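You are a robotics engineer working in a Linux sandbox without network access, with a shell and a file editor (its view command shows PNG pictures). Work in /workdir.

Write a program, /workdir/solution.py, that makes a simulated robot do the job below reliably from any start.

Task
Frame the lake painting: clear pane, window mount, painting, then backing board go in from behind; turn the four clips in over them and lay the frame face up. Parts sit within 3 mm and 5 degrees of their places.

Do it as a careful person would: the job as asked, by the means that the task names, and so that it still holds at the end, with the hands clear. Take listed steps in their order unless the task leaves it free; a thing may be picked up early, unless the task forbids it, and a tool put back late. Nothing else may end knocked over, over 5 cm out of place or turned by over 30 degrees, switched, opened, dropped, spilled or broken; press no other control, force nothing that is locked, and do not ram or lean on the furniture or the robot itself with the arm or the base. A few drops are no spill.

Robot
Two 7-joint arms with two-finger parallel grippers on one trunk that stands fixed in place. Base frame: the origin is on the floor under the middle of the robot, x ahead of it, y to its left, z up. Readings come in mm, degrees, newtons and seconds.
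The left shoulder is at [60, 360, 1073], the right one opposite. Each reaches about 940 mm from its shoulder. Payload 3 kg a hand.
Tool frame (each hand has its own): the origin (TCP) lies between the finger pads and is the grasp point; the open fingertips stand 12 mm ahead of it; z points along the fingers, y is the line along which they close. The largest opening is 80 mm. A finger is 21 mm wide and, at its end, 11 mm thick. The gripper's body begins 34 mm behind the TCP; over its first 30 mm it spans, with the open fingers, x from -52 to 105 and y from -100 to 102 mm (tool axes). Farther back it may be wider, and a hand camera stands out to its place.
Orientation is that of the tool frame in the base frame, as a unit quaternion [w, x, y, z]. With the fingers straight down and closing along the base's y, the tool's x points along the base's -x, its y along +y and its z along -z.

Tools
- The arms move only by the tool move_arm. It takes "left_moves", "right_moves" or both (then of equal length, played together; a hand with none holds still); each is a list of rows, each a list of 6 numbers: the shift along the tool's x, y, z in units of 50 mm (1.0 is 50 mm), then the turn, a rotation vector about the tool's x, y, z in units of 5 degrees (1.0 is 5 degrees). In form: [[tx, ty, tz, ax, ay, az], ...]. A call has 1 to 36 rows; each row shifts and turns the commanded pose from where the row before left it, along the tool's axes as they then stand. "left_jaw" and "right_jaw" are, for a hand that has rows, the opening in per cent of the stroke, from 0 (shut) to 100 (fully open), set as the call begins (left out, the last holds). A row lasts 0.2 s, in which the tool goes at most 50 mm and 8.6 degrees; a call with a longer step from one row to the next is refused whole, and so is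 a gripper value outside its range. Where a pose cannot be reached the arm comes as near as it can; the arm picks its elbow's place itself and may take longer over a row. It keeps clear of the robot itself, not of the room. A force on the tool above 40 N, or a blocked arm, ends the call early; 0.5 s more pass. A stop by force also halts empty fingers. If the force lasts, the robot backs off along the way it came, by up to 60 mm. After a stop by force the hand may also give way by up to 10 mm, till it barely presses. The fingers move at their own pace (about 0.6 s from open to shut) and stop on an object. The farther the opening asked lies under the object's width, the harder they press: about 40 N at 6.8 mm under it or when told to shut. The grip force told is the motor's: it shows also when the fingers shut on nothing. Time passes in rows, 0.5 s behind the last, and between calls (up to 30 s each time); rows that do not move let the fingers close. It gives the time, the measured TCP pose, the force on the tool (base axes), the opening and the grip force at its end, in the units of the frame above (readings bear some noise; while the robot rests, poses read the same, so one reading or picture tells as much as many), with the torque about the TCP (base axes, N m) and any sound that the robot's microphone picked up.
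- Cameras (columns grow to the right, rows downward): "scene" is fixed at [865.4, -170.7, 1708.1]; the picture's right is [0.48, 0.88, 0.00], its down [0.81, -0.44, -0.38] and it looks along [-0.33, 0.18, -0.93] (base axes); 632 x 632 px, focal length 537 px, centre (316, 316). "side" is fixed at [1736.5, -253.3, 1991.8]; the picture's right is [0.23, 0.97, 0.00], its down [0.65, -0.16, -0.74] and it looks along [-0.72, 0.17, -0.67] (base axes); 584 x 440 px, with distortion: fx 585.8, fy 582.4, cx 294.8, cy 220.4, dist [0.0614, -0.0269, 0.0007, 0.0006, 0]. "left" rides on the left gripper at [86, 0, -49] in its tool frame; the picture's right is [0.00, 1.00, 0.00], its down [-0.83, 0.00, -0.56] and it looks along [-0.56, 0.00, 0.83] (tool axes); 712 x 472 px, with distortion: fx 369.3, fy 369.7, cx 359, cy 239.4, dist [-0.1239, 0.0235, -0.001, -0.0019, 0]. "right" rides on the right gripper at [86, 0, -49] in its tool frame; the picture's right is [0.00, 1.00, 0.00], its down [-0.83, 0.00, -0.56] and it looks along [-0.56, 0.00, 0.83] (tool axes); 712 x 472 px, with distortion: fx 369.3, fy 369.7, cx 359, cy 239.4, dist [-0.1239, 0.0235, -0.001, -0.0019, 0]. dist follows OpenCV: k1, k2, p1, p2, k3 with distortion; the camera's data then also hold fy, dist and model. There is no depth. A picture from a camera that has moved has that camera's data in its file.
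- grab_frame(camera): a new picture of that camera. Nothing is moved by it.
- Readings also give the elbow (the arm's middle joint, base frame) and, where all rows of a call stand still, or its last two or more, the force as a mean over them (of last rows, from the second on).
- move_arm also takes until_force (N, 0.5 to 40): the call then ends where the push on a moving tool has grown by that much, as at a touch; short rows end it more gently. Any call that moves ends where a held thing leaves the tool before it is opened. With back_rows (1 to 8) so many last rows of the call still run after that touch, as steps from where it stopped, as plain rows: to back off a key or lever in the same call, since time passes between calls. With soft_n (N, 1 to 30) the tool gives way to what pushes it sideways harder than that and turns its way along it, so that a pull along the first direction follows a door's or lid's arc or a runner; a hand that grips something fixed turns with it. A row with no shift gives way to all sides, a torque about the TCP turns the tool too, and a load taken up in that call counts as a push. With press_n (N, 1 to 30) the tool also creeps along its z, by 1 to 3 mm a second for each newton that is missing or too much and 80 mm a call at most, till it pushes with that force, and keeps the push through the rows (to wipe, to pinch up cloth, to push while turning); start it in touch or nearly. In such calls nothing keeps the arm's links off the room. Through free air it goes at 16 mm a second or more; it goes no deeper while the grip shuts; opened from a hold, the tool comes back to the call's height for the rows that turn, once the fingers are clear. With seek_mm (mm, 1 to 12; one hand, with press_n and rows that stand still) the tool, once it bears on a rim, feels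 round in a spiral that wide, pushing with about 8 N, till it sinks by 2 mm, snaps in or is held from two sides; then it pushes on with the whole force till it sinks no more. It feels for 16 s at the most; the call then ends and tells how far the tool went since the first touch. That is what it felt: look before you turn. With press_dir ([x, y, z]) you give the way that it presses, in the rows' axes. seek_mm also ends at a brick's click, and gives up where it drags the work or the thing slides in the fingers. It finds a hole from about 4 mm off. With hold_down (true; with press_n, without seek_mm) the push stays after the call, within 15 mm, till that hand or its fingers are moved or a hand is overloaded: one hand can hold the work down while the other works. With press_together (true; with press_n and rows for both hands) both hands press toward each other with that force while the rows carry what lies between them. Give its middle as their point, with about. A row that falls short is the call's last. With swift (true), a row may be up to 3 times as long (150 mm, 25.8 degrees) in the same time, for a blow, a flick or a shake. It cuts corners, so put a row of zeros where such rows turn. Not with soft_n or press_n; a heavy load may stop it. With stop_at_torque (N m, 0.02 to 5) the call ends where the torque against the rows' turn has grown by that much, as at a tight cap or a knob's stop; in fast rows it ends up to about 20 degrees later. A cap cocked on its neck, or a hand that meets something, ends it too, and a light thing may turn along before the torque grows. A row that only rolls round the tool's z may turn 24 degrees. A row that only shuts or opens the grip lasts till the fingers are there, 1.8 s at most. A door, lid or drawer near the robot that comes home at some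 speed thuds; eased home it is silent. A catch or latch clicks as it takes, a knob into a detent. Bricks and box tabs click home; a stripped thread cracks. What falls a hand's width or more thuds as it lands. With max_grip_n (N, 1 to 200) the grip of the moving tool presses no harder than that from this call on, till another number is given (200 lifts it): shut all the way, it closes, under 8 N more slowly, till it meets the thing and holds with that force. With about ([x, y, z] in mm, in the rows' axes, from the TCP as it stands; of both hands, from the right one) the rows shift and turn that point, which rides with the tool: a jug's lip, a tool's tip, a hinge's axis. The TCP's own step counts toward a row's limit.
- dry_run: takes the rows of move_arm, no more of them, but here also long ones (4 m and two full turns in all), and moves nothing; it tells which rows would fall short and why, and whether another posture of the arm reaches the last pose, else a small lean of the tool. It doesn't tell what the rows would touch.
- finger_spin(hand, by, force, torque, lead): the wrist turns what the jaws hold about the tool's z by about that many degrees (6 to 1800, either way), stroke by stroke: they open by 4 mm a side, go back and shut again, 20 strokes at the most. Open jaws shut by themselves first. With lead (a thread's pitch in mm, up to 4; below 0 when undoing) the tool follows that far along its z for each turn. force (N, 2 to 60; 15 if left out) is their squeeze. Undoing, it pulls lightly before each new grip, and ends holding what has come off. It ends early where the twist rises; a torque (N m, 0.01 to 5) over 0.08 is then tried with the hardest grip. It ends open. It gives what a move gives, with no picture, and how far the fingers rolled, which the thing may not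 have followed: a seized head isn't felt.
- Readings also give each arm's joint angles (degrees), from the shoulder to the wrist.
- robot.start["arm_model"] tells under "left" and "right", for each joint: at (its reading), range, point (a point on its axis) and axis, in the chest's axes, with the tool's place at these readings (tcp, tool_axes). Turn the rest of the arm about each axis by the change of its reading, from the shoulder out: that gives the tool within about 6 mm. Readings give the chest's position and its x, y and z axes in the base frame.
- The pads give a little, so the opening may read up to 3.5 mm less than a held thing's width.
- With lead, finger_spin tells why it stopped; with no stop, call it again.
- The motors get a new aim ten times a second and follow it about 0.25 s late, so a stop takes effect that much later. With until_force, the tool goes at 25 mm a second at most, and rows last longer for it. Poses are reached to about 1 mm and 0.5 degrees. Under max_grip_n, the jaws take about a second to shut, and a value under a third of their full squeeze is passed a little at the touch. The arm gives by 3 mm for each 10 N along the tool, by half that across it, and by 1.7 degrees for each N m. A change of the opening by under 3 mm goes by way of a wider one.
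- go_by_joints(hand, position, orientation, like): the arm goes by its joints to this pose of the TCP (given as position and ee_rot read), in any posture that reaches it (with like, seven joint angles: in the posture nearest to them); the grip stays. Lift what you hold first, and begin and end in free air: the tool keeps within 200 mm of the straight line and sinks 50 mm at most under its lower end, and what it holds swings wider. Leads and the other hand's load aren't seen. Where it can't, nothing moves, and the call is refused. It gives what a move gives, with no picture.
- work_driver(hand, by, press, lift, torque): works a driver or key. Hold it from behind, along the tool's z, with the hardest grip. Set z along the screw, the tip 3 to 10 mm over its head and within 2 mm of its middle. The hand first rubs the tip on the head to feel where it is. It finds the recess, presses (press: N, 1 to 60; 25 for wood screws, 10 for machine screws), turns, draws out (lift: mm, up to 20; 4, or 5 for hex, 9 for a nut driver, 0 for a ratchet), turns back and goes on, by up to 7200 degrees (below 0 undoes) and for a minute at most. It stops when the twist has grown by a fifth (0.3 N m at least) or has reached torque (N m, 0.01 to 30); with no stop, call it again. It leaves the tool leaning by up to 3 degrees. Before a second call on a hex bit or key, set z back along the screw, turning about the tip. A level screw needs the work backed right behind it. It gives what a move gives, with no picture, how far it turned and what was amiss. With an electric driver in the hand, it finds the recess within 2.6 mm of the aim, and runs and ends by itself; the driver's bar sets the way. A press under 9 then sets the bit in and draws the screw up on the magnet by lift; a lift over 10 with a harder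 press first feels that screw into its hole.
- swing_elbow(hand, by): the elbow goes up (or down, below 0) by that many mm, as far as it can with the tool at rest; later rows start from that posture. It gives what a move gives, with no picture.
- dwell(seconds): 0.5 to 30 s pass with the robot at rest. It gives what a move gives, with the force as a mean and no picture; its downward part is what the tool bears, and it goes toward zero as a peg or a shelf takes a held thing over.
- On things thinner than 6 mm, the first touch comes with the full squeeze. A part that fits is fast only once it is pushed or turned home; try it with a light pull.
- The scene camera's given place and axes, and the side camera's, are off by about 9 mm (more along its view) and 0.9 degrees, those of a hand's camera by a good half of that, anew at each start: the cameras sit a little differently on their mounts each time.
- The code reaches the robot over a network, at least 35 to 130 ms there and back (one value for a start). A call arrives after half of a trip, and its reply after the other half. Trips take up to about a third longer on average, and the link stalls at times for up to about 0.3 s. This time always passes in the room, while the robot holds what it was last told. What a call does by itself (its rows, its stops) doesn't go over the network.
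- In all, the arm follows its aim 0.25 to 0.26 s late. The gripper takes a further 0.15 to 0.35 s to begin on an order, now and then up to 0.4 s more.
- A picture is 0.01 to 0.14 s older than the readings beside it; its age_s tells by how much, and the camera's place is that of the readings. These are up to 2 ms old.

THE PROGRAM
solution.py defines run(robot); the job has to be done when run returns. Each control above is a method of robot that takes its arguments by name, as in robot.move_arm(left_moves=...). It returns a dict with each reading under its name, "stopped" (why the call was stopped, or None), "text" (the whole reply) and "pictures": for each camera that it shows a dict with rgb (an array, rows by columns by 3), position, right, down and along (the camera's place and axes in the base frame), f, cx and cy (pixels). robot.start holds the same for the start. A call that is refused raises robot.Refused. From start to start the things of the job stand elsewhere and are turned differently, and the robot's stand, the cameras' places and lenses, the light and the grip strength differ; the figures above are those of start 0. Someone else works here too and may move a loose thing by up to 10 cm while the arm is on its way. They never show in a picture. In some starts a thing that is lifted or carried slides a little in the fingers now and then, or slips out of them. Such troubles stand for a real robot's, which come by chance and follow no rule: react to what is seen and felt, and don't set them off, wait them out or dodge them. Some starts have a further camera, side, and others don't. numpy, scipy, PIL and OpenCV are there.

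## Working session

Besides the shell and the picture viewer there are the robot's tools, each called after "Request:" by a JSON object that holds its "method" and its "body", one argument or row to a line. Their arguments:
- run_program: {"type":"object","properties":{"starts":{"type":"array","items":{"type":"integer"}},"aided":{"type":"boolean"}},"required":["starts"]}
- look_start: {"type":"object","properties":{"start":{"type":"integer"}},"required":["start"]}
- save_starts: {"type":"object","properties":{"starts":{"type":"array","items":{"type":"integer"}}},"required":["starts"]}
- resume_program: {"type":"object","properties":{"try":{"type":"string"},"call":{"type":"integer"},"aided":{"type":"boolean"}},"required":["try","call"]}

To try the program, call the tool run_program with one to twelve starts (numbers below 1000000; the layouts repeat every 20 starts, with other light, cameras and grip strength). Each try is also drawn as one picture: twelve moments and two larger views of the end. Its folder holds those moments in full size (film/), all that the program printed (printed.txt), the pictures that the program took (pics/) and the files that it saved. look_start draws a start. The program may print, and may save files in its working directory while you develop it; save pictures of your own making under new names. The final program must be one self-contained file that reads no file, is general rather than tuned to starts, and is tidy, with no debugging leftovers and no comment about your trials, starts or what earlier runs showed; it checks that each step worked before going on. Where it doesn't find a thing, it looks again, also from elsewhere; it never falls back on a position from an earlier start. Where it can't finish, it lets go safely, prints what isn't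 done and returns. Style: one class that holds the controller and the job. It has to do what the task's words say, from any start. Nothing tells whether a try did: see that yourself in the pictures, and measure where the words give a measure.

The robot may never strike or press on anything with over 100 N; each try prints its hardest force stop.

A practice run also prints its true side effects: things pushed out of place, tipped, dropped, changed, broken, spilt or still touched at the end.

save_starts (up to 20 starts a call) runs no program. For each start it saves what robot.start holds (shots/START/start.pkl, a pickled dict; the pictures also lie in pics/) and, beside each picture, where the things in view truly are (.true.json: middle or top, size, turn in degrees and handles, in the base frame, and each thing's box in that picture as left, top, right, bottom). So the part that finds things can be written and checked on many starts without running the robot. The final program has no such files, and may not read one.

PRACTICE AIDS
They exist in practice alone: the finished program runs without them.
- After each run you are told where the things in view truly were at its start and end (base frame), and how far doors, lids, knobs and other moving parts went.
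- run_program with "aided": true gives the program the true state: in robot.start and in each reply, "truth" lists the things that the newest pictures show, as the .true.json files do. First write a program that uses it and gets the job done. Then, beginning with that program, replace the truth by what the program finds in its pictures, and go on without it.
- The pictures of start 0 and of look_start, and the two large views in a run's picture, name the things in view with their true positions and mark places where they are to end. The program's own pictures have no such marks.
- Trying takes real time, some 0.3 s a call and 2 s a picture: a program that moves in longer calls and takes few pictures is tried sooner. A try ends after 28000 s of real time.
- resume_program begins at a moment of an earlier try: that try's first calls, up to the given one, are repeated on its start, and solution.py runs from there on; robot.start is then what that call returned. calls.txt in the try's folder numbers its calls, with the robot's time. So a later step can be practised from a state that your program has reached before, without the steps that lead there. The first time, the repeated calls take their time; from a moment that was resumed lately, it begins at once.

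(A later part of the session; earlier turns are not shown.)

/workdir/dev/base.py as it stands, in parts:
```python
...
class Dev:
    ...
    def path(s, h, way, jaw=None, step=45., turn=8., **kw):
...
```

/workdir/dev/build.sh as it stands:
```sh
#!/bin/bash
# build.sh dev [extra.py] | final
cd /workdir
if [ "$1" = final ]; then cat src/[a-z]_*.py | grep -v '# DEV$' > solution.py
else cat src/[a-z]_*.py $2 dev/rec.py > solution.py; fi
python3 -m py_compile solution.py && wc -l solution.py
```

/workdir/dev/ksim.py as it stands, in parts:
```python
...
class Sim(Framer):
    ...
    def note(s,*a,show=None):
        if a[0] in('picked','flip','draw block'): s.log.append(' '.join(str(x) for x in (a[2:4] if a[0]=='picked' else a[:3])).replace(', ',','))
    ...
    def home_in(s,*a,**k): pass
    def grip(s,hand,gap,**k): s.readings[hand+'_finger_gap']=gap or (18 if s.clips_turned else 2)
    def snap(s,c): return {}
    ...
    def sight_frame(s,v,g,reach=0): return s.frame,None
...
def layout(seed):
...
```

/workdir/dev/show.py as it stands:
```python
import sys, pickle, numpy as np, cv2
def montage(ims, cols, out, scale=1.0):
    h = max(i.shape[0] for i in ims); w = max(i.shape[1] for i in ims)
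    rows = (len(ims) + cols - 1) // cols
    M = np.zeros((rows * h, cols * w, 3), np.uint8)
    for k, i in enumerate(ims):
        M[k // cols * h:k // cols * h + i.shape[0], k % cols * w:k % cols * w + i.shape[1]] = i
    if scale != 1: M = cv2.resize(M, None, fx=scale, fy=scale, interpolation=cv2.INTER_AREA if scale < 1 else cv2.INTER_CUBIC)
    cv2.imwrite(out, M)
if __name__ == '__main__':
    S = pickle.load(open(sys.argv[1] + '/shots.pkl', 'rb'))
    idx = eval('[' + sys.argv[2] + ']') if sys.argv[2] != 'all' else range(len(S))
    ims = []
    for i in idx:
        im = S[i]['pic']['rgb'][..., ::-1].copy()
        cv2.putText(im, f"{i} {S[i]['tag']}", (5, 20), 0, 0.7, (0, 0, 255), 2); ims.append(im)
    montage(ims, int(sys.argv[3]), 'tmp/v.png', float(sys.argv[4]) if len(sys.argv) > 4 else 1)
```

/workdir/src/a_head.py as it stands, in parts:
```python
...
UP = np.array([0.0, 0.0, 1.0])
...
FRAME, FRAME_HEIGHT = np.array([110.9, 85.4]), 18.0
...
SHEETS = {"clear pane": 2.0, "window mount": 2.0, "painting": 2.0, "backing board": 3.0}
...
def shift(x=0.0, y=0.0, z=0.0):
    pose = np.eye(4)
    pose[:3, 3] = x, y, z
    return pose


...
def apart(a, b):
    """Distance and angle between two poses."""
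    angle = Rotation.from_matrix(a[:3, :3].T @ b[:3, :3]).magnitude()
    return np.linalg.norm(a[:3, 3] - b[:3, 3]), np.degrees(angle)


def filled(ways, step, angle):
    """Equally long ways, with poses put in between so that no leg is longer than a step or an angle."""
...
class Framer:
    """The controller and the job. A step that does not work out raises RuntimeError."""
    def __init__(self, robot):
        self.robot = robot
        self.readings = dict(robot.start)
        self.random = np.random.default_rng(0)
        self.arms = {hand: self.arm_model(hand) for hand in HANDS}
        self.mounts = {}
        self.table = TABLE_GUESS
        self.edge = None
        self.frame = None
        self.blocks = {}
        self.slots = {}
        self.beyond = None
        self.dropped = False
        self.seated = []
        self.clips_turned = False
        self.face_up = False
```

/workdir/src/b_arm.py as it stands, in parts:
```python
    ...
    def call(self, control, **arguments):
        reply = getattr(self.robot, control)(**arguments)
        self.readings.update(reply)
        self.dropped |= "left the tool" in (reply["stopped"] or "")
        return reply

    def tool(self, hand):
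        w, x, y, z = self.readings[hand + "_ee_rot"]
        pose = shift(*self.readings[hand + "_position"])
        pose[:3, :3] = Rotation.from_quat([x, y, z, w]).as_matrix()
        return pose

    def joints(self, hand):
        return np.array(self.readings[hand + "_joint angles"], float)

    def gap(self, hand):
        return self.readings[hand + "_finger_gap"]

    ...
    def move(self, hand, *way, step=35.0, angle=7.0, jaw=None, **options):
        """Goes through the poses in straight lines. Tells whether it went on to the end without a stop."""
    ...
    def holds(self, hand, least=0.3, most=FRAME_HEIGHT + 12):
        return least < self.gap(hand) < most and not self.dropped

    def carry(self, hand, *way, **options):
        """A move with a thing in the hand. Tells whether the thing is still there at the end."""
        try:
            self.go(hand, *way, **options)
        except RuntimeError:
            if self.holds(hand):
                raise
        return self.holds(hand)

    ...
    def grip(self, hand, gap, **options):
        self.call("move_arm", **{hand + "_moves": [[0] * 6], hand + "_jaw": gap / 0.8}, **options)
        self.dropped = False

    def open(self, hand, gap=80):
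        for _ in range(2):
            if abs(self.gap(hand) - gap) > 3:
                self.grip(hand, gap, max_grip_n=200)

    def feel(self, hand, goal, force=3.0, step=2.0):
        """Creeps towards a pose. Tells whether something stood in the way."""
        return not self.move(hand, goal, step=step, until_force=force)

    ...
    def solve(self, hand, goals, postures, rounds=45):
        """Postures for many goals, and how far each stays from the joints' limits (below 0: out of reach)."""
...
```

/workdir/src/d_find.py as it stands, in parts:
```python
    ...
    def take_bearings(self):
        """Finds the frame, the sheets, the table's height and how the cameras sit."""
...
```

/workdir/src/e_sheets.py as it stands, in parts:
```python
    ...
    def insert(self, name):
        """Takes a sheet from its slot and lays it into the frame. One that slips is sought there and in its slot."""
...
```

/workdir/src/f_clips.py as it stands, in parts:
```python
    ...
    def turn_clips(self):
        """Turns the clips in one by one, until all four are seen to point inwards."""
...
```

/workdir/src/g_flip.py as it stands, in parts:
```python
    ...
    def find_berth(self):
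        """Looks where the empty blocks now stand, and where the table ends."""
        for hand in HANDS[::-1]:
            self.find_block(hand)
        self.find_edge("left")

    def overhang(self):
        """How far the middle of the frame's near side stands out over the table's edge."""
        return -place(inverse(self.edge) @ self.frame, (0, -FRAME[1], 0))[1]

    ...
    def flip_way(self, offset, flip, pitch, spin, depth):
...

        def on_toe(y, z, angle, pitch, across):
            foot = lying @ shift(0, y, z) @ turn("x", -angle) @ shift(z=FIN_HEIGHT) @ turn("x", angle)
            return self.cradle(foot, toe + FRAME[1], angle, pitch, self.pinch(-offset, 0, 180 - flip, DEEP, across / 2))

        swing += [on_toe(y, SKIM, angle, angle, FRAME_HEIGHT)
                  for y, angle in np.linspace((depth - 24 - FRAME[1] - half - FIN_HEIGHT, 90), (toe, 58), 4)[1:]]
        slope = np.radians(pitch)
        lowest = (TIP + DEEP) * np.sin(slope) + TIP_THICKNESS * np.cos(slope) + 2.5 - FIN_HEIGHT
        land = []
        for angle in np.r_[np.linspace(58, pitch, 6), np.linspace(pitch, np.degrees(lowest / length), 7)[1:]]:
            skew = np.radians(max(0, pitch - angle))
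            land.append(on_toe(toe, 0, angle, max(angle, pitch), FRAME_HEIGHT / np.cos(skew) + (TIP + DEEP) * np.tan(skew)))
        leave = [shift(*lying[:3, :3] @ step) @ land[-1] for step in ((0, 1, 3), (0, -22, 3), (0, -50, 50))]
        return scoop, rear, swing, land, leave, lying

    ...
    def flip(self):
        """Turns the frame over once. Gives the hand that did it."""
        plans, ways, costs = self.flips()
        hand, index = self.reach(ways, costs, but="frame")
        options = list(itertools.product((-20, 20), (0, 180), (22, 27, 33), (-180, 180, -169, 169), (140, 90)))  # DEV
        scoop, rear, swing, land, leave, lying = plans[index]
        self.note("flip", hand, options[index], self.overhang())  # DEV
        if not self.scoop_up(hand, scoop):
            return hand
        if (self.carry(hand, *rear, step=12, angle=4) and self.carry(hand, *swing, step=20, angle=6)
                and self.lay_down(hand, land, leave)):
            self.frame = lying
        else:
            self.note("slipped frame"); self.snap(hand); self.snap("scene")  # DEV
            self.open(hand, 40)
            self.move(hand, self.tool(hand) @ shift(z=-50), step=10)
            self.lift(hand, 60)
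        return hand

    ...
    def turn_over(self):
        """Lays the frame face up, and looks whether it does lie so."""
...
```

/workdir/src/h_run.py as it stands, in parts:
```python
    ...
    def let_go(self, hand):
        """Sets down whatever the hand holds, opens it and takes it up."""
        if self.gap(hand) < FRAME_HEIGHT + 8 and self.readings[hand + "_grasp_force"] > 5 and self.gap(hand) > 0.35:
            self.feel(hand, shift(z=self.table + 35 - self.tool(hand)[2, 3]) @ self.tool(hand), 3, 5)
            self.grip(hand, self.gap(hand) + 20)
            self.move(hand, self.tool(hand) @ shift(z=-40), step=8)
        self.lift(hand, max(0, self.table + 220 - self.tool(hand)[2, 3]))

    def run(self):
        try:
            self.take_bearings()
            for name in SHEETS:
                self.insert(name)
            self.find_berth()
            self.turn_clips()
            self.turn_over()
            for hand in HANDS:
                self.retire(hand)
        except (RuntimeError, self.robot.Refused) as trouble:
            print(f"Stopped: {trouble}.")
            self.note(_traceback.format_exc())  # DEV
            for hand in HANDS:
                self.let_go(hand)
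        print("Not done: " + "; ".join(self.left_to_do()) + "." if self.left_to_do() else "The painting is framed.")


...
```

```bash
cd /workdir && grep -H -B2 "passed its limit" runs/0[1-3]*/notes.txt | cut -c1-170 | tail -40; ls runs/*/rec.pkl | tr '\n' ' '; sed -n 372,384p runs/031_start148/calls.txt; cat dev/x_replay.py; cat dev/shows.py
```

```text
runs/024_start105/notes.txt-[96 t=162] sheet [ -4.93 -22.29] -3.67 0.72 34 0.92 #18
runs/024_start105/notes.txt-[96 t=162] frame left [701.5   91.39 777.53] -46.72 18 1.00 #19
runs/024_start105/notes.txt:[97]    stop move_arm: stopped in row 13 (right hand): the force on the tool passed its limit at 40 N (the readings are from after th
--
runs/024_start105/notes.txt-  File "solution.py", line 180, in go
runs/024_start105/notes.txt-    raise RuntimeError(f"the {hand} hand did not get where it was sent ({self.readings['stopped']})")
runs/024_start105/notes.txt:RuntimeError: the right hand did not get where it was sent (stopped in row 13 (right hand): the force on the tool passed its limit at 40 N (th
--
runs/031_start148/notes.txt-[376 t=670] landed 3.03
runs/031_start148/notes.txt-[378 t=676] low 22.20 14.00
runs/031_start148/notes.txt:[380]    stop move_arm: stopped in row 7 (left hand): the force on the tool passed its limit at 40 N (the readings are from after the 
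--
runs/031_start155/notes.txt-[389 t=675] landed 1.63
runs/031_start155/notes.txt-[391 t=681] low 22.20 16.30
runs/031_start155/notes.txt:[393]    stop move_arm: stopped in row 9 (left hand): the force on the tool passed its limit at 40 N (the readings are from after the 
runs/009_start0/rec.pkl runs/010_start0/rec.pkl runs/010_start1/rec.pkl runs/010_start13/rec.pkl runs/011_start13/rec.pkl runs/012_start13/rec.pkl runs/013_start13/rec.pkl runs/014_start13/rec.pkl runs/015_start13/rec.pkl runs/016_start13/rec.pkl runs/017_start20/rec.pkl runs/017_start21/rec.pkl runs/017_start22/rec.pkl runs/017_start36/rec.pkl runs/018_start25/rec.pkl runs/018_start31/rec.pkl runs/019_start43/rec.pkl runs/019_start44/rec.pkl runs/019_start51/rec.pkl runs/020_start44/rec.pkl runs/020_start52/rec.pkl runs/022_start68/rec.pkl runs/023_start81/rec.pkl runs/024_start101/rec.pkl runs/024_start105/rec.pkl runs/026_start105/rec.pkl runs/027_start105/rec.pkl runs/028_start105/rec.pkl runs/029_start20/rec.pkl runs/029_start21/rec.pkl runs/029_start23/rec.pkl runs/029_start24/rec.pkl runs/029_start25/rec.pkl runs/029_start26/rec.pkl runs/029_start28/rec.pkl runs/029_start29/rec.pkl 372 654.4 s move_arm
373 657.5 s move_arm
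374 665.4 s move_arm
375 668.5 s move_arm
376 670.1 s move_arm
377 672.9 s move_arm
378 676.5 s move_arm
379 677.8 s move_arm
380 679.7 s move_arm
381 681.2 s move_arm
382 683.2 s go_by_joints
383 684.9 s go_by_joints
384 686.3 s move_arm


class _Replay:
    """Answers the first calls from a record, so that the program reaches a resumed moment with its state."""
    def __init__(s, robot, path, count):
        import pickle
        record = pickle.load(open(path, 'rb'))
        s.r, s.start, s.Refused, s.log = robot, record['start'], robot.Refused, record['log'][:count]

    def __getattr__(s, name):
        def g(**kw):
            if not s.log:
                return getattr(s.r, name)(**kw)
            was, _, reply = s.log.pop(0)
            assert was == name, (was, name, len(s.log))
            if isinstance(reply, str):
                raise s.Refused(reply)
            return reply
        return g


def run(robot):
    Test(_Replay(robot, *REPLAY)).run()
import sys, pickle, glob, cv2
sys.path.insert(0, 'dev')
from show import montage
# shows.py cols scale run:idx,idx run:idx ...
ims = []
for a in sys.argv[3:]:
    r, idx = a.split(':'); d = glob.glob('runs/%03d_start%s' % (int(r.split('.')[0]), (r.split('.') + ['*'])[1]))[0]; S = pickle.load(open(d + '/shows.pkl', 'rb'))
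    for i in (range(len(S)) if idx == 'all' else eval('[' + idx + ']')):
        im = cv2.imdecode(S[i], 1); cv2.putText(im, d[5:], (5, 55), 0, 0.9, (0, 255, 255), 2)
        ims.append(cv2.resize(im, (int(im.shape[1] * 708 / im.shape[0]), 708)))
montage(ims, int(sys.argv[1]), 'tmp/v.png', float(sys.argv[2]))
```

View /workdir/runs/031_start148/film.png

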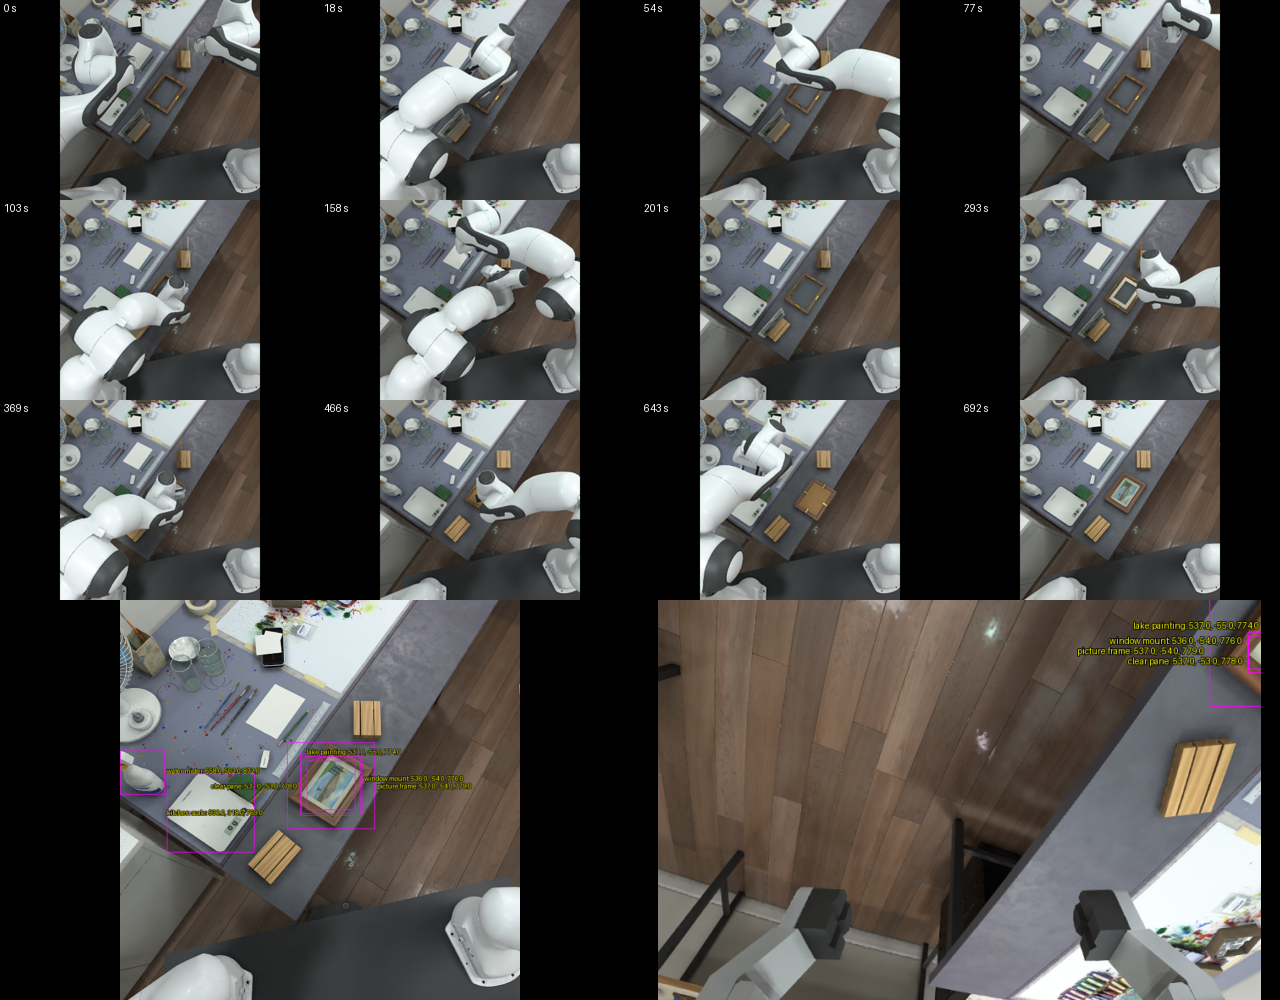

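```bash
cd /workdir && cat > tmp/x.py <<'EOF'


def run(robot):
    class R:
        Refused = robot.Refused
        start = dict(robot.start)
        def __getattr__(s, n): return getattr(robot, n)
    F = Framer.__new__(Framer); F.robot = robot; F.readings = dict(robot.start); F.dropped = False
    h = "left"
    def say(tag):
        print(tag, np.round(F.tool(h)[:3, 3], 1), F.readings[h + "_contact_force"], F.readings[h + "_torque"], F.gap(h), F.readings[h + "_grasp_force"], F.readings["stopped"])
    say("begin"); print(F.tool(h).round(3), F.joints(h), F.joints("right"), F.readings["right_position"])
    n = F.tool(h)[:3, 2] * (1, 1, 0); n /= np.linalg.norm(n)
    T = F.tool(h)
    for k in range(1, 13):
        F.move(h, shift(*-n * 2.0 * k) @ T, step=2.5); say(k)
        if k in (4, 7, 10):
            for c in ("left", "scene"): robot.grab_frame(camera=c)
EOF
dev/build.sh dev tmp/x.py
```

```text
1470 solution.py
```

Request:
{"method": "resume_program", "body": {
  "try": "031_start148",
  "call": 379
}}

```text
start 148: the program ran to its end; ended at 681 s after 18 calls; force stops 0; side effects: none; picture: runs/032_start148/film.png
truly, at the start (base frame, mm): 
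truly, at the end (base frame, mm): picture frame middle [529.0, -62.0, 779.0], turned 134.0 degrees; clear pane middle [530.0, -61.0, 778.0], turned 134.0 degrees; window mount middle [530.0, -61.0, 776.0], turned 134.0 degrees; lake painting middle [530.0, -61.0, 774.0], turned 134.0 degrees; backing board middle [530.0, -61.0, 771.0], turned 134.0 degrees; back frame clip middle [479.0, -112.0, 766.0], turned to 88.7 degrees (shut 0.0, open 90.0); right frame clip middle [462.0, 6.0, 766.0], turned to 90.0 degrees (shut 0.0, open 90.0); left frame clip middle [597.0, -131.0, 766.0], turned to 90.0 degrees (shut 0.0, open 90.0); front frame clip middle [580.0, -13.0, 766.0], turned to 89.9 degrees (shut 0.0, open 90.0); slotted block middle [353.0, 152.0, 771.0], turned -52.0 degrees; steel ruler middle [721.0, 0.0, 761.0], turned -43.0 degrees; slotted block middle [737.0, -220.0, 771.0], turned -14.0 degrees; eraser middle [668.0, 131.0, 766.0], turned -20.0 degrees; kitchen scale tare button middle [508.0, 218.0, 779.0], slid to -0.0 (shut 0.0, open 2.0); sponge middle [586.0, 200.0, 776.0]; pencil middle [768.0, 17.0, 763.0], turned -48.0 degrees
truly, parts that move: back frame clip turns from 0 (shut) to 90 (open) degrees: 0 at the start, 0 to 89.9 on the way, 88.7 at the end; left frame clip turns from 0 (shut) to 90 (open) degrees: 0 at the start, 0 to 90 on the way, 90 at the end; front frame clip turns from 0 (shut) to 90 (open) degrees: 0 at the start, 0 to 90 on the way, 89.9 at the end; right frame clip turns from 0 (shut) to 90 (open) degrees: 0 at the start, 0 to 90 on the way, 90 at the end; kitchen scale tare button slides from 0 (shut) to 2 (open) mm: -0 at the start, -0 to -0 on the way, -0 at the end; water mister trigger turns from 0 (shut) to 20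 (open) degrees: -0 at the start, -0 to -0 on the way, -0 at the end
begin [ 456.  -103.5  792.3] [-0.9, 1.7, 4.2] [-0.03, 0.03, 0.0] 28.8 0.0 None
[[   0.7    -0.28    0.66  456.  ]
 [  -0.71   -0.26    0.65 -103.5 ]
 [  -0.01   -0.92   -0.38  792.3 ]
 [   0.      0.      0.      1.  ]] [  46.    56.8   25.5   89.4  -77.3   96.8 -120.5] [-22.3 -22.7   0.4 133.6   0.2  69.1  -0.1] [459.4, -520.8, 1130.0]
1 [ 455.9 -104.1  792.1] [0.9, 2.2, 2.9] [0.03, 0.03, -0.01] 28.6 0.1 None
2 [ 452.9 -107.   792.1] [2.5, 1.7, 3.7] [0.0, -0.06, 0.03] 28.6 0.1 None
3 [ 450.6 -107.4  792.1] [-0.5, 1.4, 1.0] [0.0, 0.07, -0.03] 28.9 0.1 None
4 [ 449.9 -109.9  792.1] [0.1, 0.3, 2.2] [-0.07, 0.02, 0.0] 28.7 0.1 None
5 [ 449.4 -111.   792.3] [0.5, 1.0, -0.4] [-0.06, 0.05, -0.06] 29.1 0.0 None
6 [ 447.2 -111.3  792.3] [-0.8, 1.0, 1.4] [0.06, 0.04, 0.03] 28.8 0.1 None
7 [ 446.6 -114.   792.3] [1.2, 0.1, -0.3] [0.01, -0.01, 0.03] 29.2 0.0 None
8 [ 444.9 -114.5  792.3] [-0.2, 0.4, 1.2] [-0.01, -0.01, 0.04] 29.2 0.2 None
9 [ 442.8 -116.4  792.5] [0.0, 0.3, -0.2] [-0.04, 0.0, 0.0] 29.3 0.0 None
10 [ 441.8 -117.2  792.6] [1.0, 0.4, -0.1] [0.0, 0.0, 0.0] 29.3 0.1 None
11 [ 440.4 -119.1  791.4] [0.2, -0.8, 0.8] [0.01, 0.02, 0.01] 29.3 0.1 None
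12 [ 439.4 -120.   792.4] [-0.2, 0.8, 0.1] [0.01, -0.01, -0.01] 29.3 0.1 None
```

```bash
cd /workdir && cat > tmp/x.py <<'EOF'


def run(robot):
    print(robot.start.get("text"))
    for c in ("left", "scene"): robot.grab_frame(camera=c)
EOF
dev/build.sh dev tmp/x.py; ls runs/032_start148/pics
```

```text
1457 solution.py
432_left.json
432_left.png
433_scene.json
433_scene.png
437_left.json
437_left.png
438_scene.json
438_scene.png
442_left.json
442_left.png
443_scene.json
443_scene.png
```

Request:
{"method": "resume_program", "body": {
  "try": "031_start148",
  "call": 380
}}

```text
start 148: the program ran to its end; ended at 673 s after 2 calls; force stops 0; side effects: none; picture: runs/033_start148/film.png
truly, at the start (base frame, mm): 
truly, at the end (base frame, mm): picture frame middle [529.0, -63.0, 779.0], turned 135.0 degrees; clear pane middle [529.0, -62.0, 778.0], turned 135.0 degrees; window mount middle [529.0, -62.0, 776.0], turned 135.0 degrees; lake painting middle [529.0, -62.0, 774.0], turned 135.0 degrees; back frame clip middle [478.0, -113.0, 766.0], turned to 88.7 degrees (shut 0.0, open 90.0); slotted block middle [353.0, 152.0, 771.0], turned -52.0 degrees; steel ruler middle [721.0, 0.0, 761.0], turned -43.0 degrees; slotted block middle [737.0, -220.0, 771.0], turned -14.0 degrees; eraser middle [668.0, 131.0, 766.0], turned -20.0 degrees; kitchen scale tare button middle [508.0, 218.0, 779.0], slid to -0.0 (shut 0.0, open 2.0); sponge middle [586.0, 200.0, 776.0]; pencil middle [768.0, 17.0, 763.0], turned -48.0 degrees; watercolour paper sheet middle [845.0, 67.0, 760.0]; kitchen scale middle [530.0, 318.0, 769.0], turned -45.0 degrees
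truly, parts that move: back frame clip turns from 0 (shut) to 90 (open) degrees: 88.7 at the start, 88.7 to 88.7 on the way, 88.7 at the end; kitchen scale tare button slides from 0 (shut) to 2 (open) mm: -0 at the start, -0 to -0 on the way, -0 at the end
clock: 672.9
left_position: [439.1, -120.4, 791.1]
left_ee_rot: [-0.516, 0.766, -0.318, 0.216]
left_contact_force: [-0.2, 0.9, 1.3]
left_torque: [0.0, -0.01, 0.0]
left_finger_gap: 29.3
left_grasp_force: 0.0
left_joint angles: [48.5, 58.5, 25.7, 86.5, -76.4, 98.8, -120.0]
left_elbow: [236.1, 105.0, 1173.0]
right_position: [459.5, -520.7, 1130.0]
right_ee_rot: [0.001, 0.191, 0.982, 0.0]
right_contact_force: [-0.2, -0.3, -0.5]
right_torque: [-0.05, 0.0, -0.02]
right_finger_gap: 80.0
right_grasp_force: 0.0
right_joint angles: [-22.3, -22.7, 0.4, 133.6, 0.2, 69.1, -0.1]
right_elbow: [17.9, -341.5, 1397.3]
left joints allow a turn about the tool's z of: [90.0, -240.0]
chest position: [0.1, -0.0, 1072.9]
chest axes: [[1.0, 0.0, 0.0], [0.0, 1.0, -0.0001], [0.0, 0.0001, 1.0]]
```

```bash
cd /workdir && python3 - <<'EOF'
import cv2,sys
sys.path.insert(0,'dev')
from show import montage
ims=[cv2.imread(f'runs/032_start148/pics/{n}_left.png') for n in (432,437,442)]
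ims=[cv2.resize(i[200:472,130:590],None,fx=1.4,fy=1.4,interpolation=cv2.INTER_CUBIC) for i in ims]
montage(ims,2,'tmp/v.png',1.0)
EOF
```

```text
(no output)
```

View /workdir/tmp/v.png

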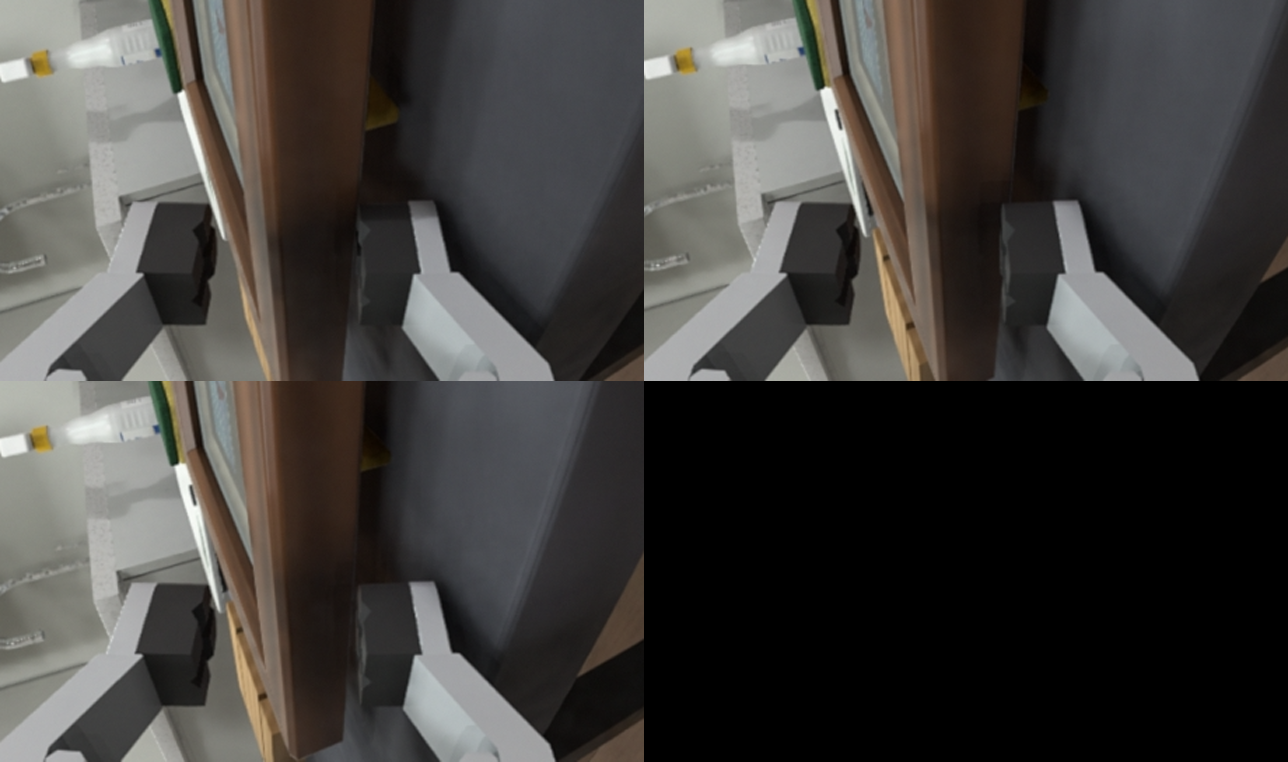

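```bash
cd /workdir && cat > tmp/x.py <<'EOF'


def run(robot):
    F = Framer.__new__(Framer); F.robot = robot; F.readings = dict(robot.start); F.dropped = False
    h = "left"
    T = F.tool(h)
    n = T[:3, 2] * (1, 1, 0); n /= np.linalg.norm(n)
    F.move(h, shift(*n * -15) @ T, step=5, jaw=0)
    F.grip(h, 0)
    F.move(h, shift(*n * -15 - UP * 10) @ T, shift(*n * 36 - UP * 8) @ T, shift(*UP * 10) @ T, step=3)
    for gap in (29, 22):
        F.grip(h, gap)
        for d in (26, 22, 18, 14, 10, 6, 2, -4):
            P = shift(*n * d + UP * 9) @ T
            F.move(h, P, step=5)
            felt = F.feel(h, shift(z=-22) @ P, 3, 1.5)
            print(gap, d, round((F.tool(h)[:3, 3] - T[:3, 3]) @ n, 1), felt, round(F.tool(h)[2, 3] - 760, 1), F.readings[h + "_contact_force"], F.readings[h + "_torque"], F.gap(h))
            F.move(h, P, step=5)
    robot.grab_frame(camera="left")
EOF
dev/build.sh dev tmp/x.py
```

```text
1471 solution.py
```

Request:
{"method": "resume_program", "body": {
  "try": "031_start148",
  "call": 380
}}

```text
start 148: the program ran to its end; ended at 757 s after 54 calls; force stops 0; side effects: none; picture: runs/034_start148/film.png
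truly, at the start (base frame, mm): 
truly, at the end (base frame, mm): picture frame middle [548.0, -48.0, 779.0], turned 132.0 degrees; clear pane middle [548.0, -47.0, 778.0], turned 132.0 degrees; window mount middle [548.0, -47.0, 776.0], turned 132.0 degrees; lake painting middle [548.0, -47.0, 774.0], turned 132.0 degrees; back frame clip middle [496.0, -95.0, 766.0], turned to 88.7 degrees (shut 0.0, open 90.0); slotted block middle [353.0, 152.0, 771.0], turned -52.0 degrees; steel ruler middle [721.0, 0.0, 761.0], turned -43.0 degrees; slotted block middle [737.0, -220.0, 771.0], turned -14.0 degrees; eraser middle [668.0, 131.0, 766.0], turned -20.0 degrees; kitchen scale tare button middle [508.0, 218.0, 779.0], slid to -0.0 (shut 0.0, open 2.0); sponge middle [586.0, 200.0, 776.0]; pencil middle [768.0, 17.0, 763.0], turned -48.0 degrees
truly, parts that move: back frame clip turns from 0 (shut) to 90 (open) degrees: 88.7 at the start, 88.7 to 88.7 on the way, 88.7 at the end; kitchen scale tare button slides from 0 (shut) to 2 (open) mm: -0 at the start, -0 to -0 on the way, -0 at the end
29 26 25.5 True 32.3 [0.7, -1.0, 1.1] [-0.01, 0.0, -0.03] 28.7
29 22 22.2 True 32.4 [0.9, 0.9, 0.4] [-0.01, 0.02, 0.02] 28.8
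29 18 17.7 True 32.5 [-0.8, 0.4, 0.8] [-0.01, 0.0, 0.0] 28.6
29 14 13.9 True 32.4 [0.4, 0.2, 1.8] [-0.02, -0.01, -0.04] 28.8
29 10 10.2 True 32.2 [0.4, 0.5, 1.9] [-0.02, 0.0, -0.02] 28.6
29 6 6.3 True 32.4 [1.2, 0.3, 0.3] [-0.02, -0.02, 0.01] 29.0
29 2 2.2 True 32.2 [1.0, 0.5, 0.6] [0.01, 0.04, 0.0] 29.4
29 -4 -4.7 True 28.5 [-0.3, 0.3, 0.6] [0.0, 0.0, -0.01] 28.9
22 26 25.5 True 28.8 [0.4, -0.7, 1.2] [-0.01, -0.01, 0.02] 21.5
22 22 22.6 True 28.9 [0.2, 0.2, 0.8] [0.0, 0.02, 0.02] 21.7
22 18 17.8 True 29.2 [0.8, 0.5, 0.5] [0.0, -0.01, 0.0] 21.7
22 14 14.0 True 29.1 [0.5, 0.5, 1.5] [0.0, 0.0, -0.02] 21.8
22 10 9.6 True 29.1 [-0.5, 0.4, 1.1] [0.02, 0.0, 0.0] 21.5
22 6 5.8 True 28.9 [-0.2, 0.0, 1.1] [0.01, 0.02, -0.01] 21.8
22 2 1.6 True 28.9 [-0.9, -0.1, 0.5] [-0.01, 0.02, 0.03] 21.9
22 -4 -3.5 True 25.0 [0.1, -0.2, 2.0] [-0.01, 0.01, 0.01] 21.9
```

```bash
cd /workdir && sed -i 's/TIP_THICKNESS \* np.cos(slope) + 2.5 - FIN_HEIGHT/TIP_THICKNESS * np.cos(slope) + 6 - FIN_HEIGHT/' src/g_flip.py && grep -n "lowest =" src/g_flip.py
cat > tmp/t20.py <<'EOF'
import sys; sys.argv=['x','[]']
exec(open('dev/ksim.py').read())
E,F,B=layout(57); S=Sim(E,F,B)
old=Sim.move
def mv(s,hand,*way,jaw=None,**k):
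    if s.clips_turned and len(way)>10:
        q=s.joints(hand)[None]
        for p in filled([[s.tool(hand),*way]],40,20)[0][1:]:
            q,sp=s.solve(hand,p[None],q,10); print(q[0].round(),sp.round(1))
    return old(s,hand,*way,jaw=jaw,**k)
Sim.move=mv
S.take_bearings()
for n in SHEETS: S.insert(n)
S.find_berth(); S.turn_clips()
try: S.turn_over()
except RuntimeError as e: print(e)
print(S.arms['right']['low'],S.arms['right']['high'])
EOF
time python3 tmp/t20.py
```

```text
84:        lowest = (TIP + DEEP) * np.sin(slope) + TIP_THICKNESS * np.cos(slope) + 6 - FIN_HEIGHT
[ 85.  49. -57. 108.  44.  26. -77.] [50.1]
[ 77.  48. -54.  99.  40.  40. -77.] [51.]
[ 67.  50. -50.  87.  38.  54. -76.] [49.3]
[ 56.  55. -45.  70.  38.  70. -75.] [44.4]
[ 57.  54. -46.  71.  38.  70. -61.] [44.7]
[ 58.  54. -47.  72.  39.  70. -46.] [44.9]
[ 60.  54. -48.  73.  40.  70. -32.] [44.8]
[ 60.  54. -49.  73.  41.  70. -17.] [44.5]
[ 61.  55. -49.  73.  41.  70.  -2.] [44.]
[ 61.  56. -50.  72.  42.  71.  13.] [43.3]
[ 61.  57. -50.  71.  43.  71.  28.] [42.4]
[ 61.  58. -51.  69.  43.  72.  43.] [41.3]
[ 60.  59. -51.  67.  44.  73.  58.] [40.1]
[ 60.  60. -52.  64.  45.  74.  73.] [38.7]
[ 59.  62. -53.  62.  47.  76.  88.] [31.1]
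[ 59.  64. -55.  59.  49.  77. 102.] [16.6]
[ 70.  61. -60.  76.  51.  62.  99.] [20.2]
[ 78.  62. -63.  86.  55.  47.  96.] [22.6]
[ 84.  65. -63.  93.  61.  33.  94.] [24.8]
[-164.  -99. -164.    6. -164.  -33. -209.] [164.  99. 164. 174. 164. 179. 119.]
real	0m44.227s
user	0m43.169s
sys	0m1.249s
```

```bash
cd /workdir && sed -i 's/len(way)>10/len(way)>4/' tmp/t20.py && time python3 tmp/t20.py | tail -32
```

```text
[ 85.  49. -57. 108.  44.  26. -77.] [50.1]
[ 77.  48. -54.  99.  40.  40. -77.] [51.]
[ 67.  50. -50.  87.  38.  54. -76.] [49.3]
[ 56.  55. -45.  70.  38.  70. -75.] [44.4]
[ 57.  54. -46.  71.  38.  70. -61.] [44.7]
[ 58.  54. -47.  72.  39.  70. -46.] [44.9]
[ 60.  54. -48.  73.  40.  70. -32.] [44.8]
[ 60.  54. -49.  73.  41.  70. -17.] [44.5]
[ 61.  55. -49.  73.  41.  70.  -2.] [44.]
[ 61.  56. -50.  72.  42.  71.  13.] [43.3]
[ 61.  57. -50.  71.  43.  71.  28.] [42.4]
[ 61.  58. -51.  69.  43.  72.  43.] [41.3]
[ 60.  59. -51.  67.  44.  73.  58.] [40.1]
[ 60.  60. -52.  64.  45.  74.  73.] [38.7]
[ 59.  62. -53.  62.  47.  76.  88.] [31.1]
[ 59.  64. -55.  59.  49.  77. 102.] [16.6]
[ 70.  61. -60.  76.  51.  62.  99.] [20.2]
[ 78.  62. -63.  86.  55.  47.  96.] [22.6]
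[ 84.  65. -63.  93.  61.  33.  94.] [24.8]
[ 84.  66. -64.  93.  63.  33.  93.] [25.6]
[ 88.  68. -63.  98.  68.  22.  91.] [27.7]
[ 91.  70. -60. 102.  74.  12.  89.] [29.3]
[ 92.  71. -56. 102.  81.   1.  85.] [27.5]
[ 93.  77. -55.  97. 103.  -7.  68.] [21.6]
[ 98.  91. -61.  93. 121.  -7.  63.] [8.3]
[ 98.  92. -61.  93. 122.  -8.  63.] [7.5]
[ 98.  92. -61.  93. 123.  -8.  63.] [6.6]
[ 99.  93. -60.  92. 124.  -8.  63.] [5.7]
[ 99.  94. -60.  92. 124.  -9.  64.] [4.8]
[ 99.  95. -60.  91. 124.  -9.  64.] [3.9]
[ 99.  96. -59.  90. 124.  -9.  65.] [3.1]
[-164.  -99. -164.    6. -164.  -33. -209.] [164.  99. 164. 174. 164. 179. 119.]
real	0m42.497s
user	0m41.539s
sys	0m1.168s
```

```bash
cd /workdir && grep -H -E "slipped|left the tool|caught" runs/0{17,18,19,20,21,22,24,30,31}_*/notes.txt | cut -c1-150; grep -h "landed" runs/0{21,22,24,30,31}_*/notes.txt | awk '{print $NF}' | sort -n | tr '\n' ' '
```

```text
runs/017_start22/notes.txt:[88]    stop move_arm: stopped in row 1 (left hand): the held thing left the tool; the commanded pose is now the measured o
runs/017_start22/notes.txt:RuntimeError: the left hand did not get where it was sent (stopped in row 1 (left hand): the held thing left the tool; the 
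runs/019_start51/notes.txt:[171]    stop move_arm: stopped in row 7 (left hand): the held thing left the tool; the commanded pose is now the measured 
runs/019_start51/notes.txt:[171 t=253] slipped late
runs/020_start43/notes.txt:[380]    stop move_arm: stopped in row 25 (left hand): the held thing left the tool; the commanded pose is now the measured
runs/020_start43/notes.txt:[380 t=596] slipped frame
runs/020_start58/notes.txt:[368]    stop move_arm: stopped in row 13 (left hand): the held thing left the tool; the commanded pose is now the measured
runs/021_start71/notes.txt:[230 t=397] caught 12 24 2.40
runs/022_start69/notes.txt:[228 t=401] caught 0 27 2.20
runs/022_start72/notes.txt:[182 t=307] caught 5 21 1.50
runs/024_start103/notes.txt:[135 t=220] caught 3 23 1.10
runs/024_start114/notes.txt:[136 t=217] caught 4 25 1.40
runs/031_start142/notes.txt:[131 t=221] caught 21 22 1.40
runs/031_start155/notes.txt:[230 t=407] caught 6 25 2.40
-0.57 -0.07 0.13 0.23 0.63 0.73 0.83 0.83 1.03 1.03 1.53 1.63 1.73 1.83 1.93 2.03 2.03 2.13 2.23 2.43 2.63 2.73 2.83 2.93 2.93 3.03 3.13 3.63 4.03 4.63 5.23 5.73 5.83 6.03 6.73 6.93 7.03 7.93 8.23 
```

```bash
cd /workdir && cat > tmp/t21.py <<'EOF'
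import glob,re,numpy as np
n=0
for d in sorted(glob.glob('runs/0[1-3][0-9]_*')):
    if int(d[5:8])<17 or int(d[5:8]) in (26,27,28,32,33,34): continue
    try: L=open(d+'/notes.txt').read().splitlines()
    except: continue
    n+=1; last=None; bl={}; out=[]; picked=0; fins=0
    for l in L:
        t=l.split('] ',1)[-1]
        if t.startswith('picked'): picked+=1
        if t.startswith('fin '): fins+=1
        m=re.match(r'(frame|block) (left|right) \[([^\]]*)\] (\S+) (.*?)#',t)
        if not m: continue
        p=np.array(m[3].split(),float)[:2]; share=float(m[5].split()[-1])
        if share<0.8: continue
        if m[1]=='frame':
            if last is not None and np.linalg.norm(p-last)>14 and fins<5: out.append('F%.0f@%s p%d f%d'%(np.linalg.norm(p-last),l.split()[0][1:],picked,fins))
            last=p
        else:
            if m[2] in bl and np.linalg.norm(p-bl[m[2]])>14: out.append('B%s%.0f@%s p%d'%(m[2][0],np.linalg.norm(p-bl[m[2]]),l.split()[0][1:],picked))
            bl[m[2]]=p
    if out: print(d,out)
print(n)
EOF
python3 tmp/t21.py
```

```text
runs/017_start27 ['F15@34 p0 f0']
runs/018_start21 ['F115@365 p4 f4']
runs/018_start23 ['F15@16 p0 f0', 'F14@26 p0 f0', 'F17@32 p0 f0', 'F15@40 p0 f0']
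runs/018_start26 ['F17@16 p0 f0', 'F14@24 p0 f0', 'F19@30 p0 f0']
runs/018_start28 ['F17@11 p0 f0', 'F20@16 p0 f0', 'F15@25 p0 f0']
runs/018_start32 ['F14@16 p0 f0']
runs/019_start41 ['F17@18 p0 f0', 'F116@351 p4 f4']
runs/019_start48 ['F15@38 p0 f0']
runs/019_start50 ['F15@16 p0 f0', 'F14@25 p0 f0']
runs/020_start51 ['F15@16 p0 f0']
runs/020_start52 ['F136@95 p1 f0']
runs/020_start56 ['F14@25 p0 f0', 'F15@31 p0 f0']
runs/020_start59 ['F14@35 p0 f0']
runs/020_start61 ['F136@397 p4 f4']
runs/021_start71 ['F14@16 p0 f0']
runs/022_start69 ['F16@17 p0 f0']
runs/022_start72 ['F14@12 p0 f0', 'F15@16 p0 f0']
runs/022_start81 ['F116@354 p4 f4']
runs/022_start83 ['F18@16 p0 f0', 'F15@26 p0 f0']
runs/022_start91 ['F16@16 p0 f0']
runs/024_start104 ['F15@41 p0 f0']
runs/024_start105 ['F133@96 p1 f0']
runs/024_start113 ['F15@18 p0 f0']
runs/024_start114 ['F17@16 p0 f0', 'F15@25 p0 f0']
runs/024_start119 ['F14@34 p0 f0']
runs/025_start114 ['F18@16 p0 f0', 'F15@25 p0 f0']
runs/029_start23 ['F22@16 p0 f0', 'F17@32 p0 f0']
runs/029_start24 ['F14@12 p0 f0', 'F15@16 p0 f0']
runs/029_start26 ['F21@16 p0 f0', 'F18@30 p0 f0']
runs/029_start28 ['F14@11 p0 f0', 'F17@16 p0 f0', 'F16@25 p0 f0']
runs/029_start29 ['F15@21 p0 f0']
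runs/030_start121 ['Br26@237 p3', 'F117@373 p4 f4']
runs/030_start124 ['Br26@232 p3']
runs/030_start126 ['Br26@230 p3']
runs/030_start129 ['F15@34 p0 f0', 'Br26@223 p3']
runs/030_start130 ['Br17@235 p3']
runs/030_start132 ['Br26@234 p3']
runs/031_start147 ['F15@16 p0 f0', 'F15@24 p0 f0']
runs/031_start148 ['F20@16 p0 f0', 'F15@25 p0 f0']
runs/031_start151 ['F22@16 p0 f0', 'F15@24 p0 f0']
runs/031_start153 ['F15@14 p0 f0']
runs/031_start158 ['F16@18 p0 f0']
runs/031_start159 ['F21@17 p0 f0', 'F22@21 p0 f0', 'F15@26 p0 f0']
99
```

```bash
cd /workdir && cp -r src tmp/src_031 && python3 - <<'EOF'
import re
def sub(f,a,b,n=1):
    s=open(f).read(); assert s.count(a)>=1,(f,a); 
    if n==1: assert s.count(a)==1,(f,a,s.count(a))
    open(f,'w').write(s.replace(a,b))
sub('src/a_head.py',"        self.dropped = False\n","        self.holding = None\n")
sub('src/b_arm.py','''        self.dropped |= "left the tool" in (reply["stopped"] or "")
''','''        if f"{self.holding}_jaw" in arguments or "left the tool" in (reply["stopped"] or ""):
            self.holding = None
''')
sub('src/b_arm.py',"return least < self.gap(hand) < most and not self.dropped","return self.holding == hand and least < self.gap(hand) < most")
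sub('src/b_arm.py','''gap / 0.8}, **options)
        self.dropped = False
''','''gap / 0.8}, **options)
        if gap == 0:
            self.holding = hand
''')
sub('src/h_run.py','''if self.gap(hand) < FRAME_HEIGHT + 8 and self.readings[hand + "_grasp_force"] > 5 and self.gap(hand) > 0.35:''','if self.holds(hand):')
sub('src/h_run.py',"except (RuntimeError, self.robot.Refused) as trouble:","except Exception as trouble:")
s=open('src/g_flip.py').read()
s=re.sub(r'        top = self.frame @ shift\(z=FRAME_HEIGHT\); view = self.snap.*\n','',s)
s=s.replace('''        self.note("flip", hand, options[index], self.overhang())  # DEV
''','''        self.note("flip", hand, options[index], self.overhang())  # DEV
        found = self.sight_frame(self.snap(hand), self.frame); self.note("check", found and apart(found[0], self.frame))  # DEV
''')
open('src/g_flip.py','w').write(s)
EOF
sed -i 's/def grip(s,hand,gap,\*\*k): s.readings/def grip(s,hand,gap,**k): s.holding=hand if gap==0 else (None if s.holding==hand else s.holding); s.readings/' dev/ksim.py
grep -n dropped src/* dev/x_slip.py; dev/build.sh final; awk 'length>120{print NR": "length}' solution.py; python3 -m pyflakes solution.py 2>&1 | head; python3 -m pycodestyle --max-line-length=120 solution.py 2>&1 | head -3; dev/build.sh dev
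```

```text
1356 solution.py
312: 121
347: 121
521: 128
527: 125
595: 126
696: 121
704: 121
714: 122
856: 121
889: 124
989: 124
1023: 123
1246: 124
1251: 121
1267: 122
1285: 128
python3.13: No module named pyflakes
python3.13: No module named pycodestyle
1454 solution.py
```

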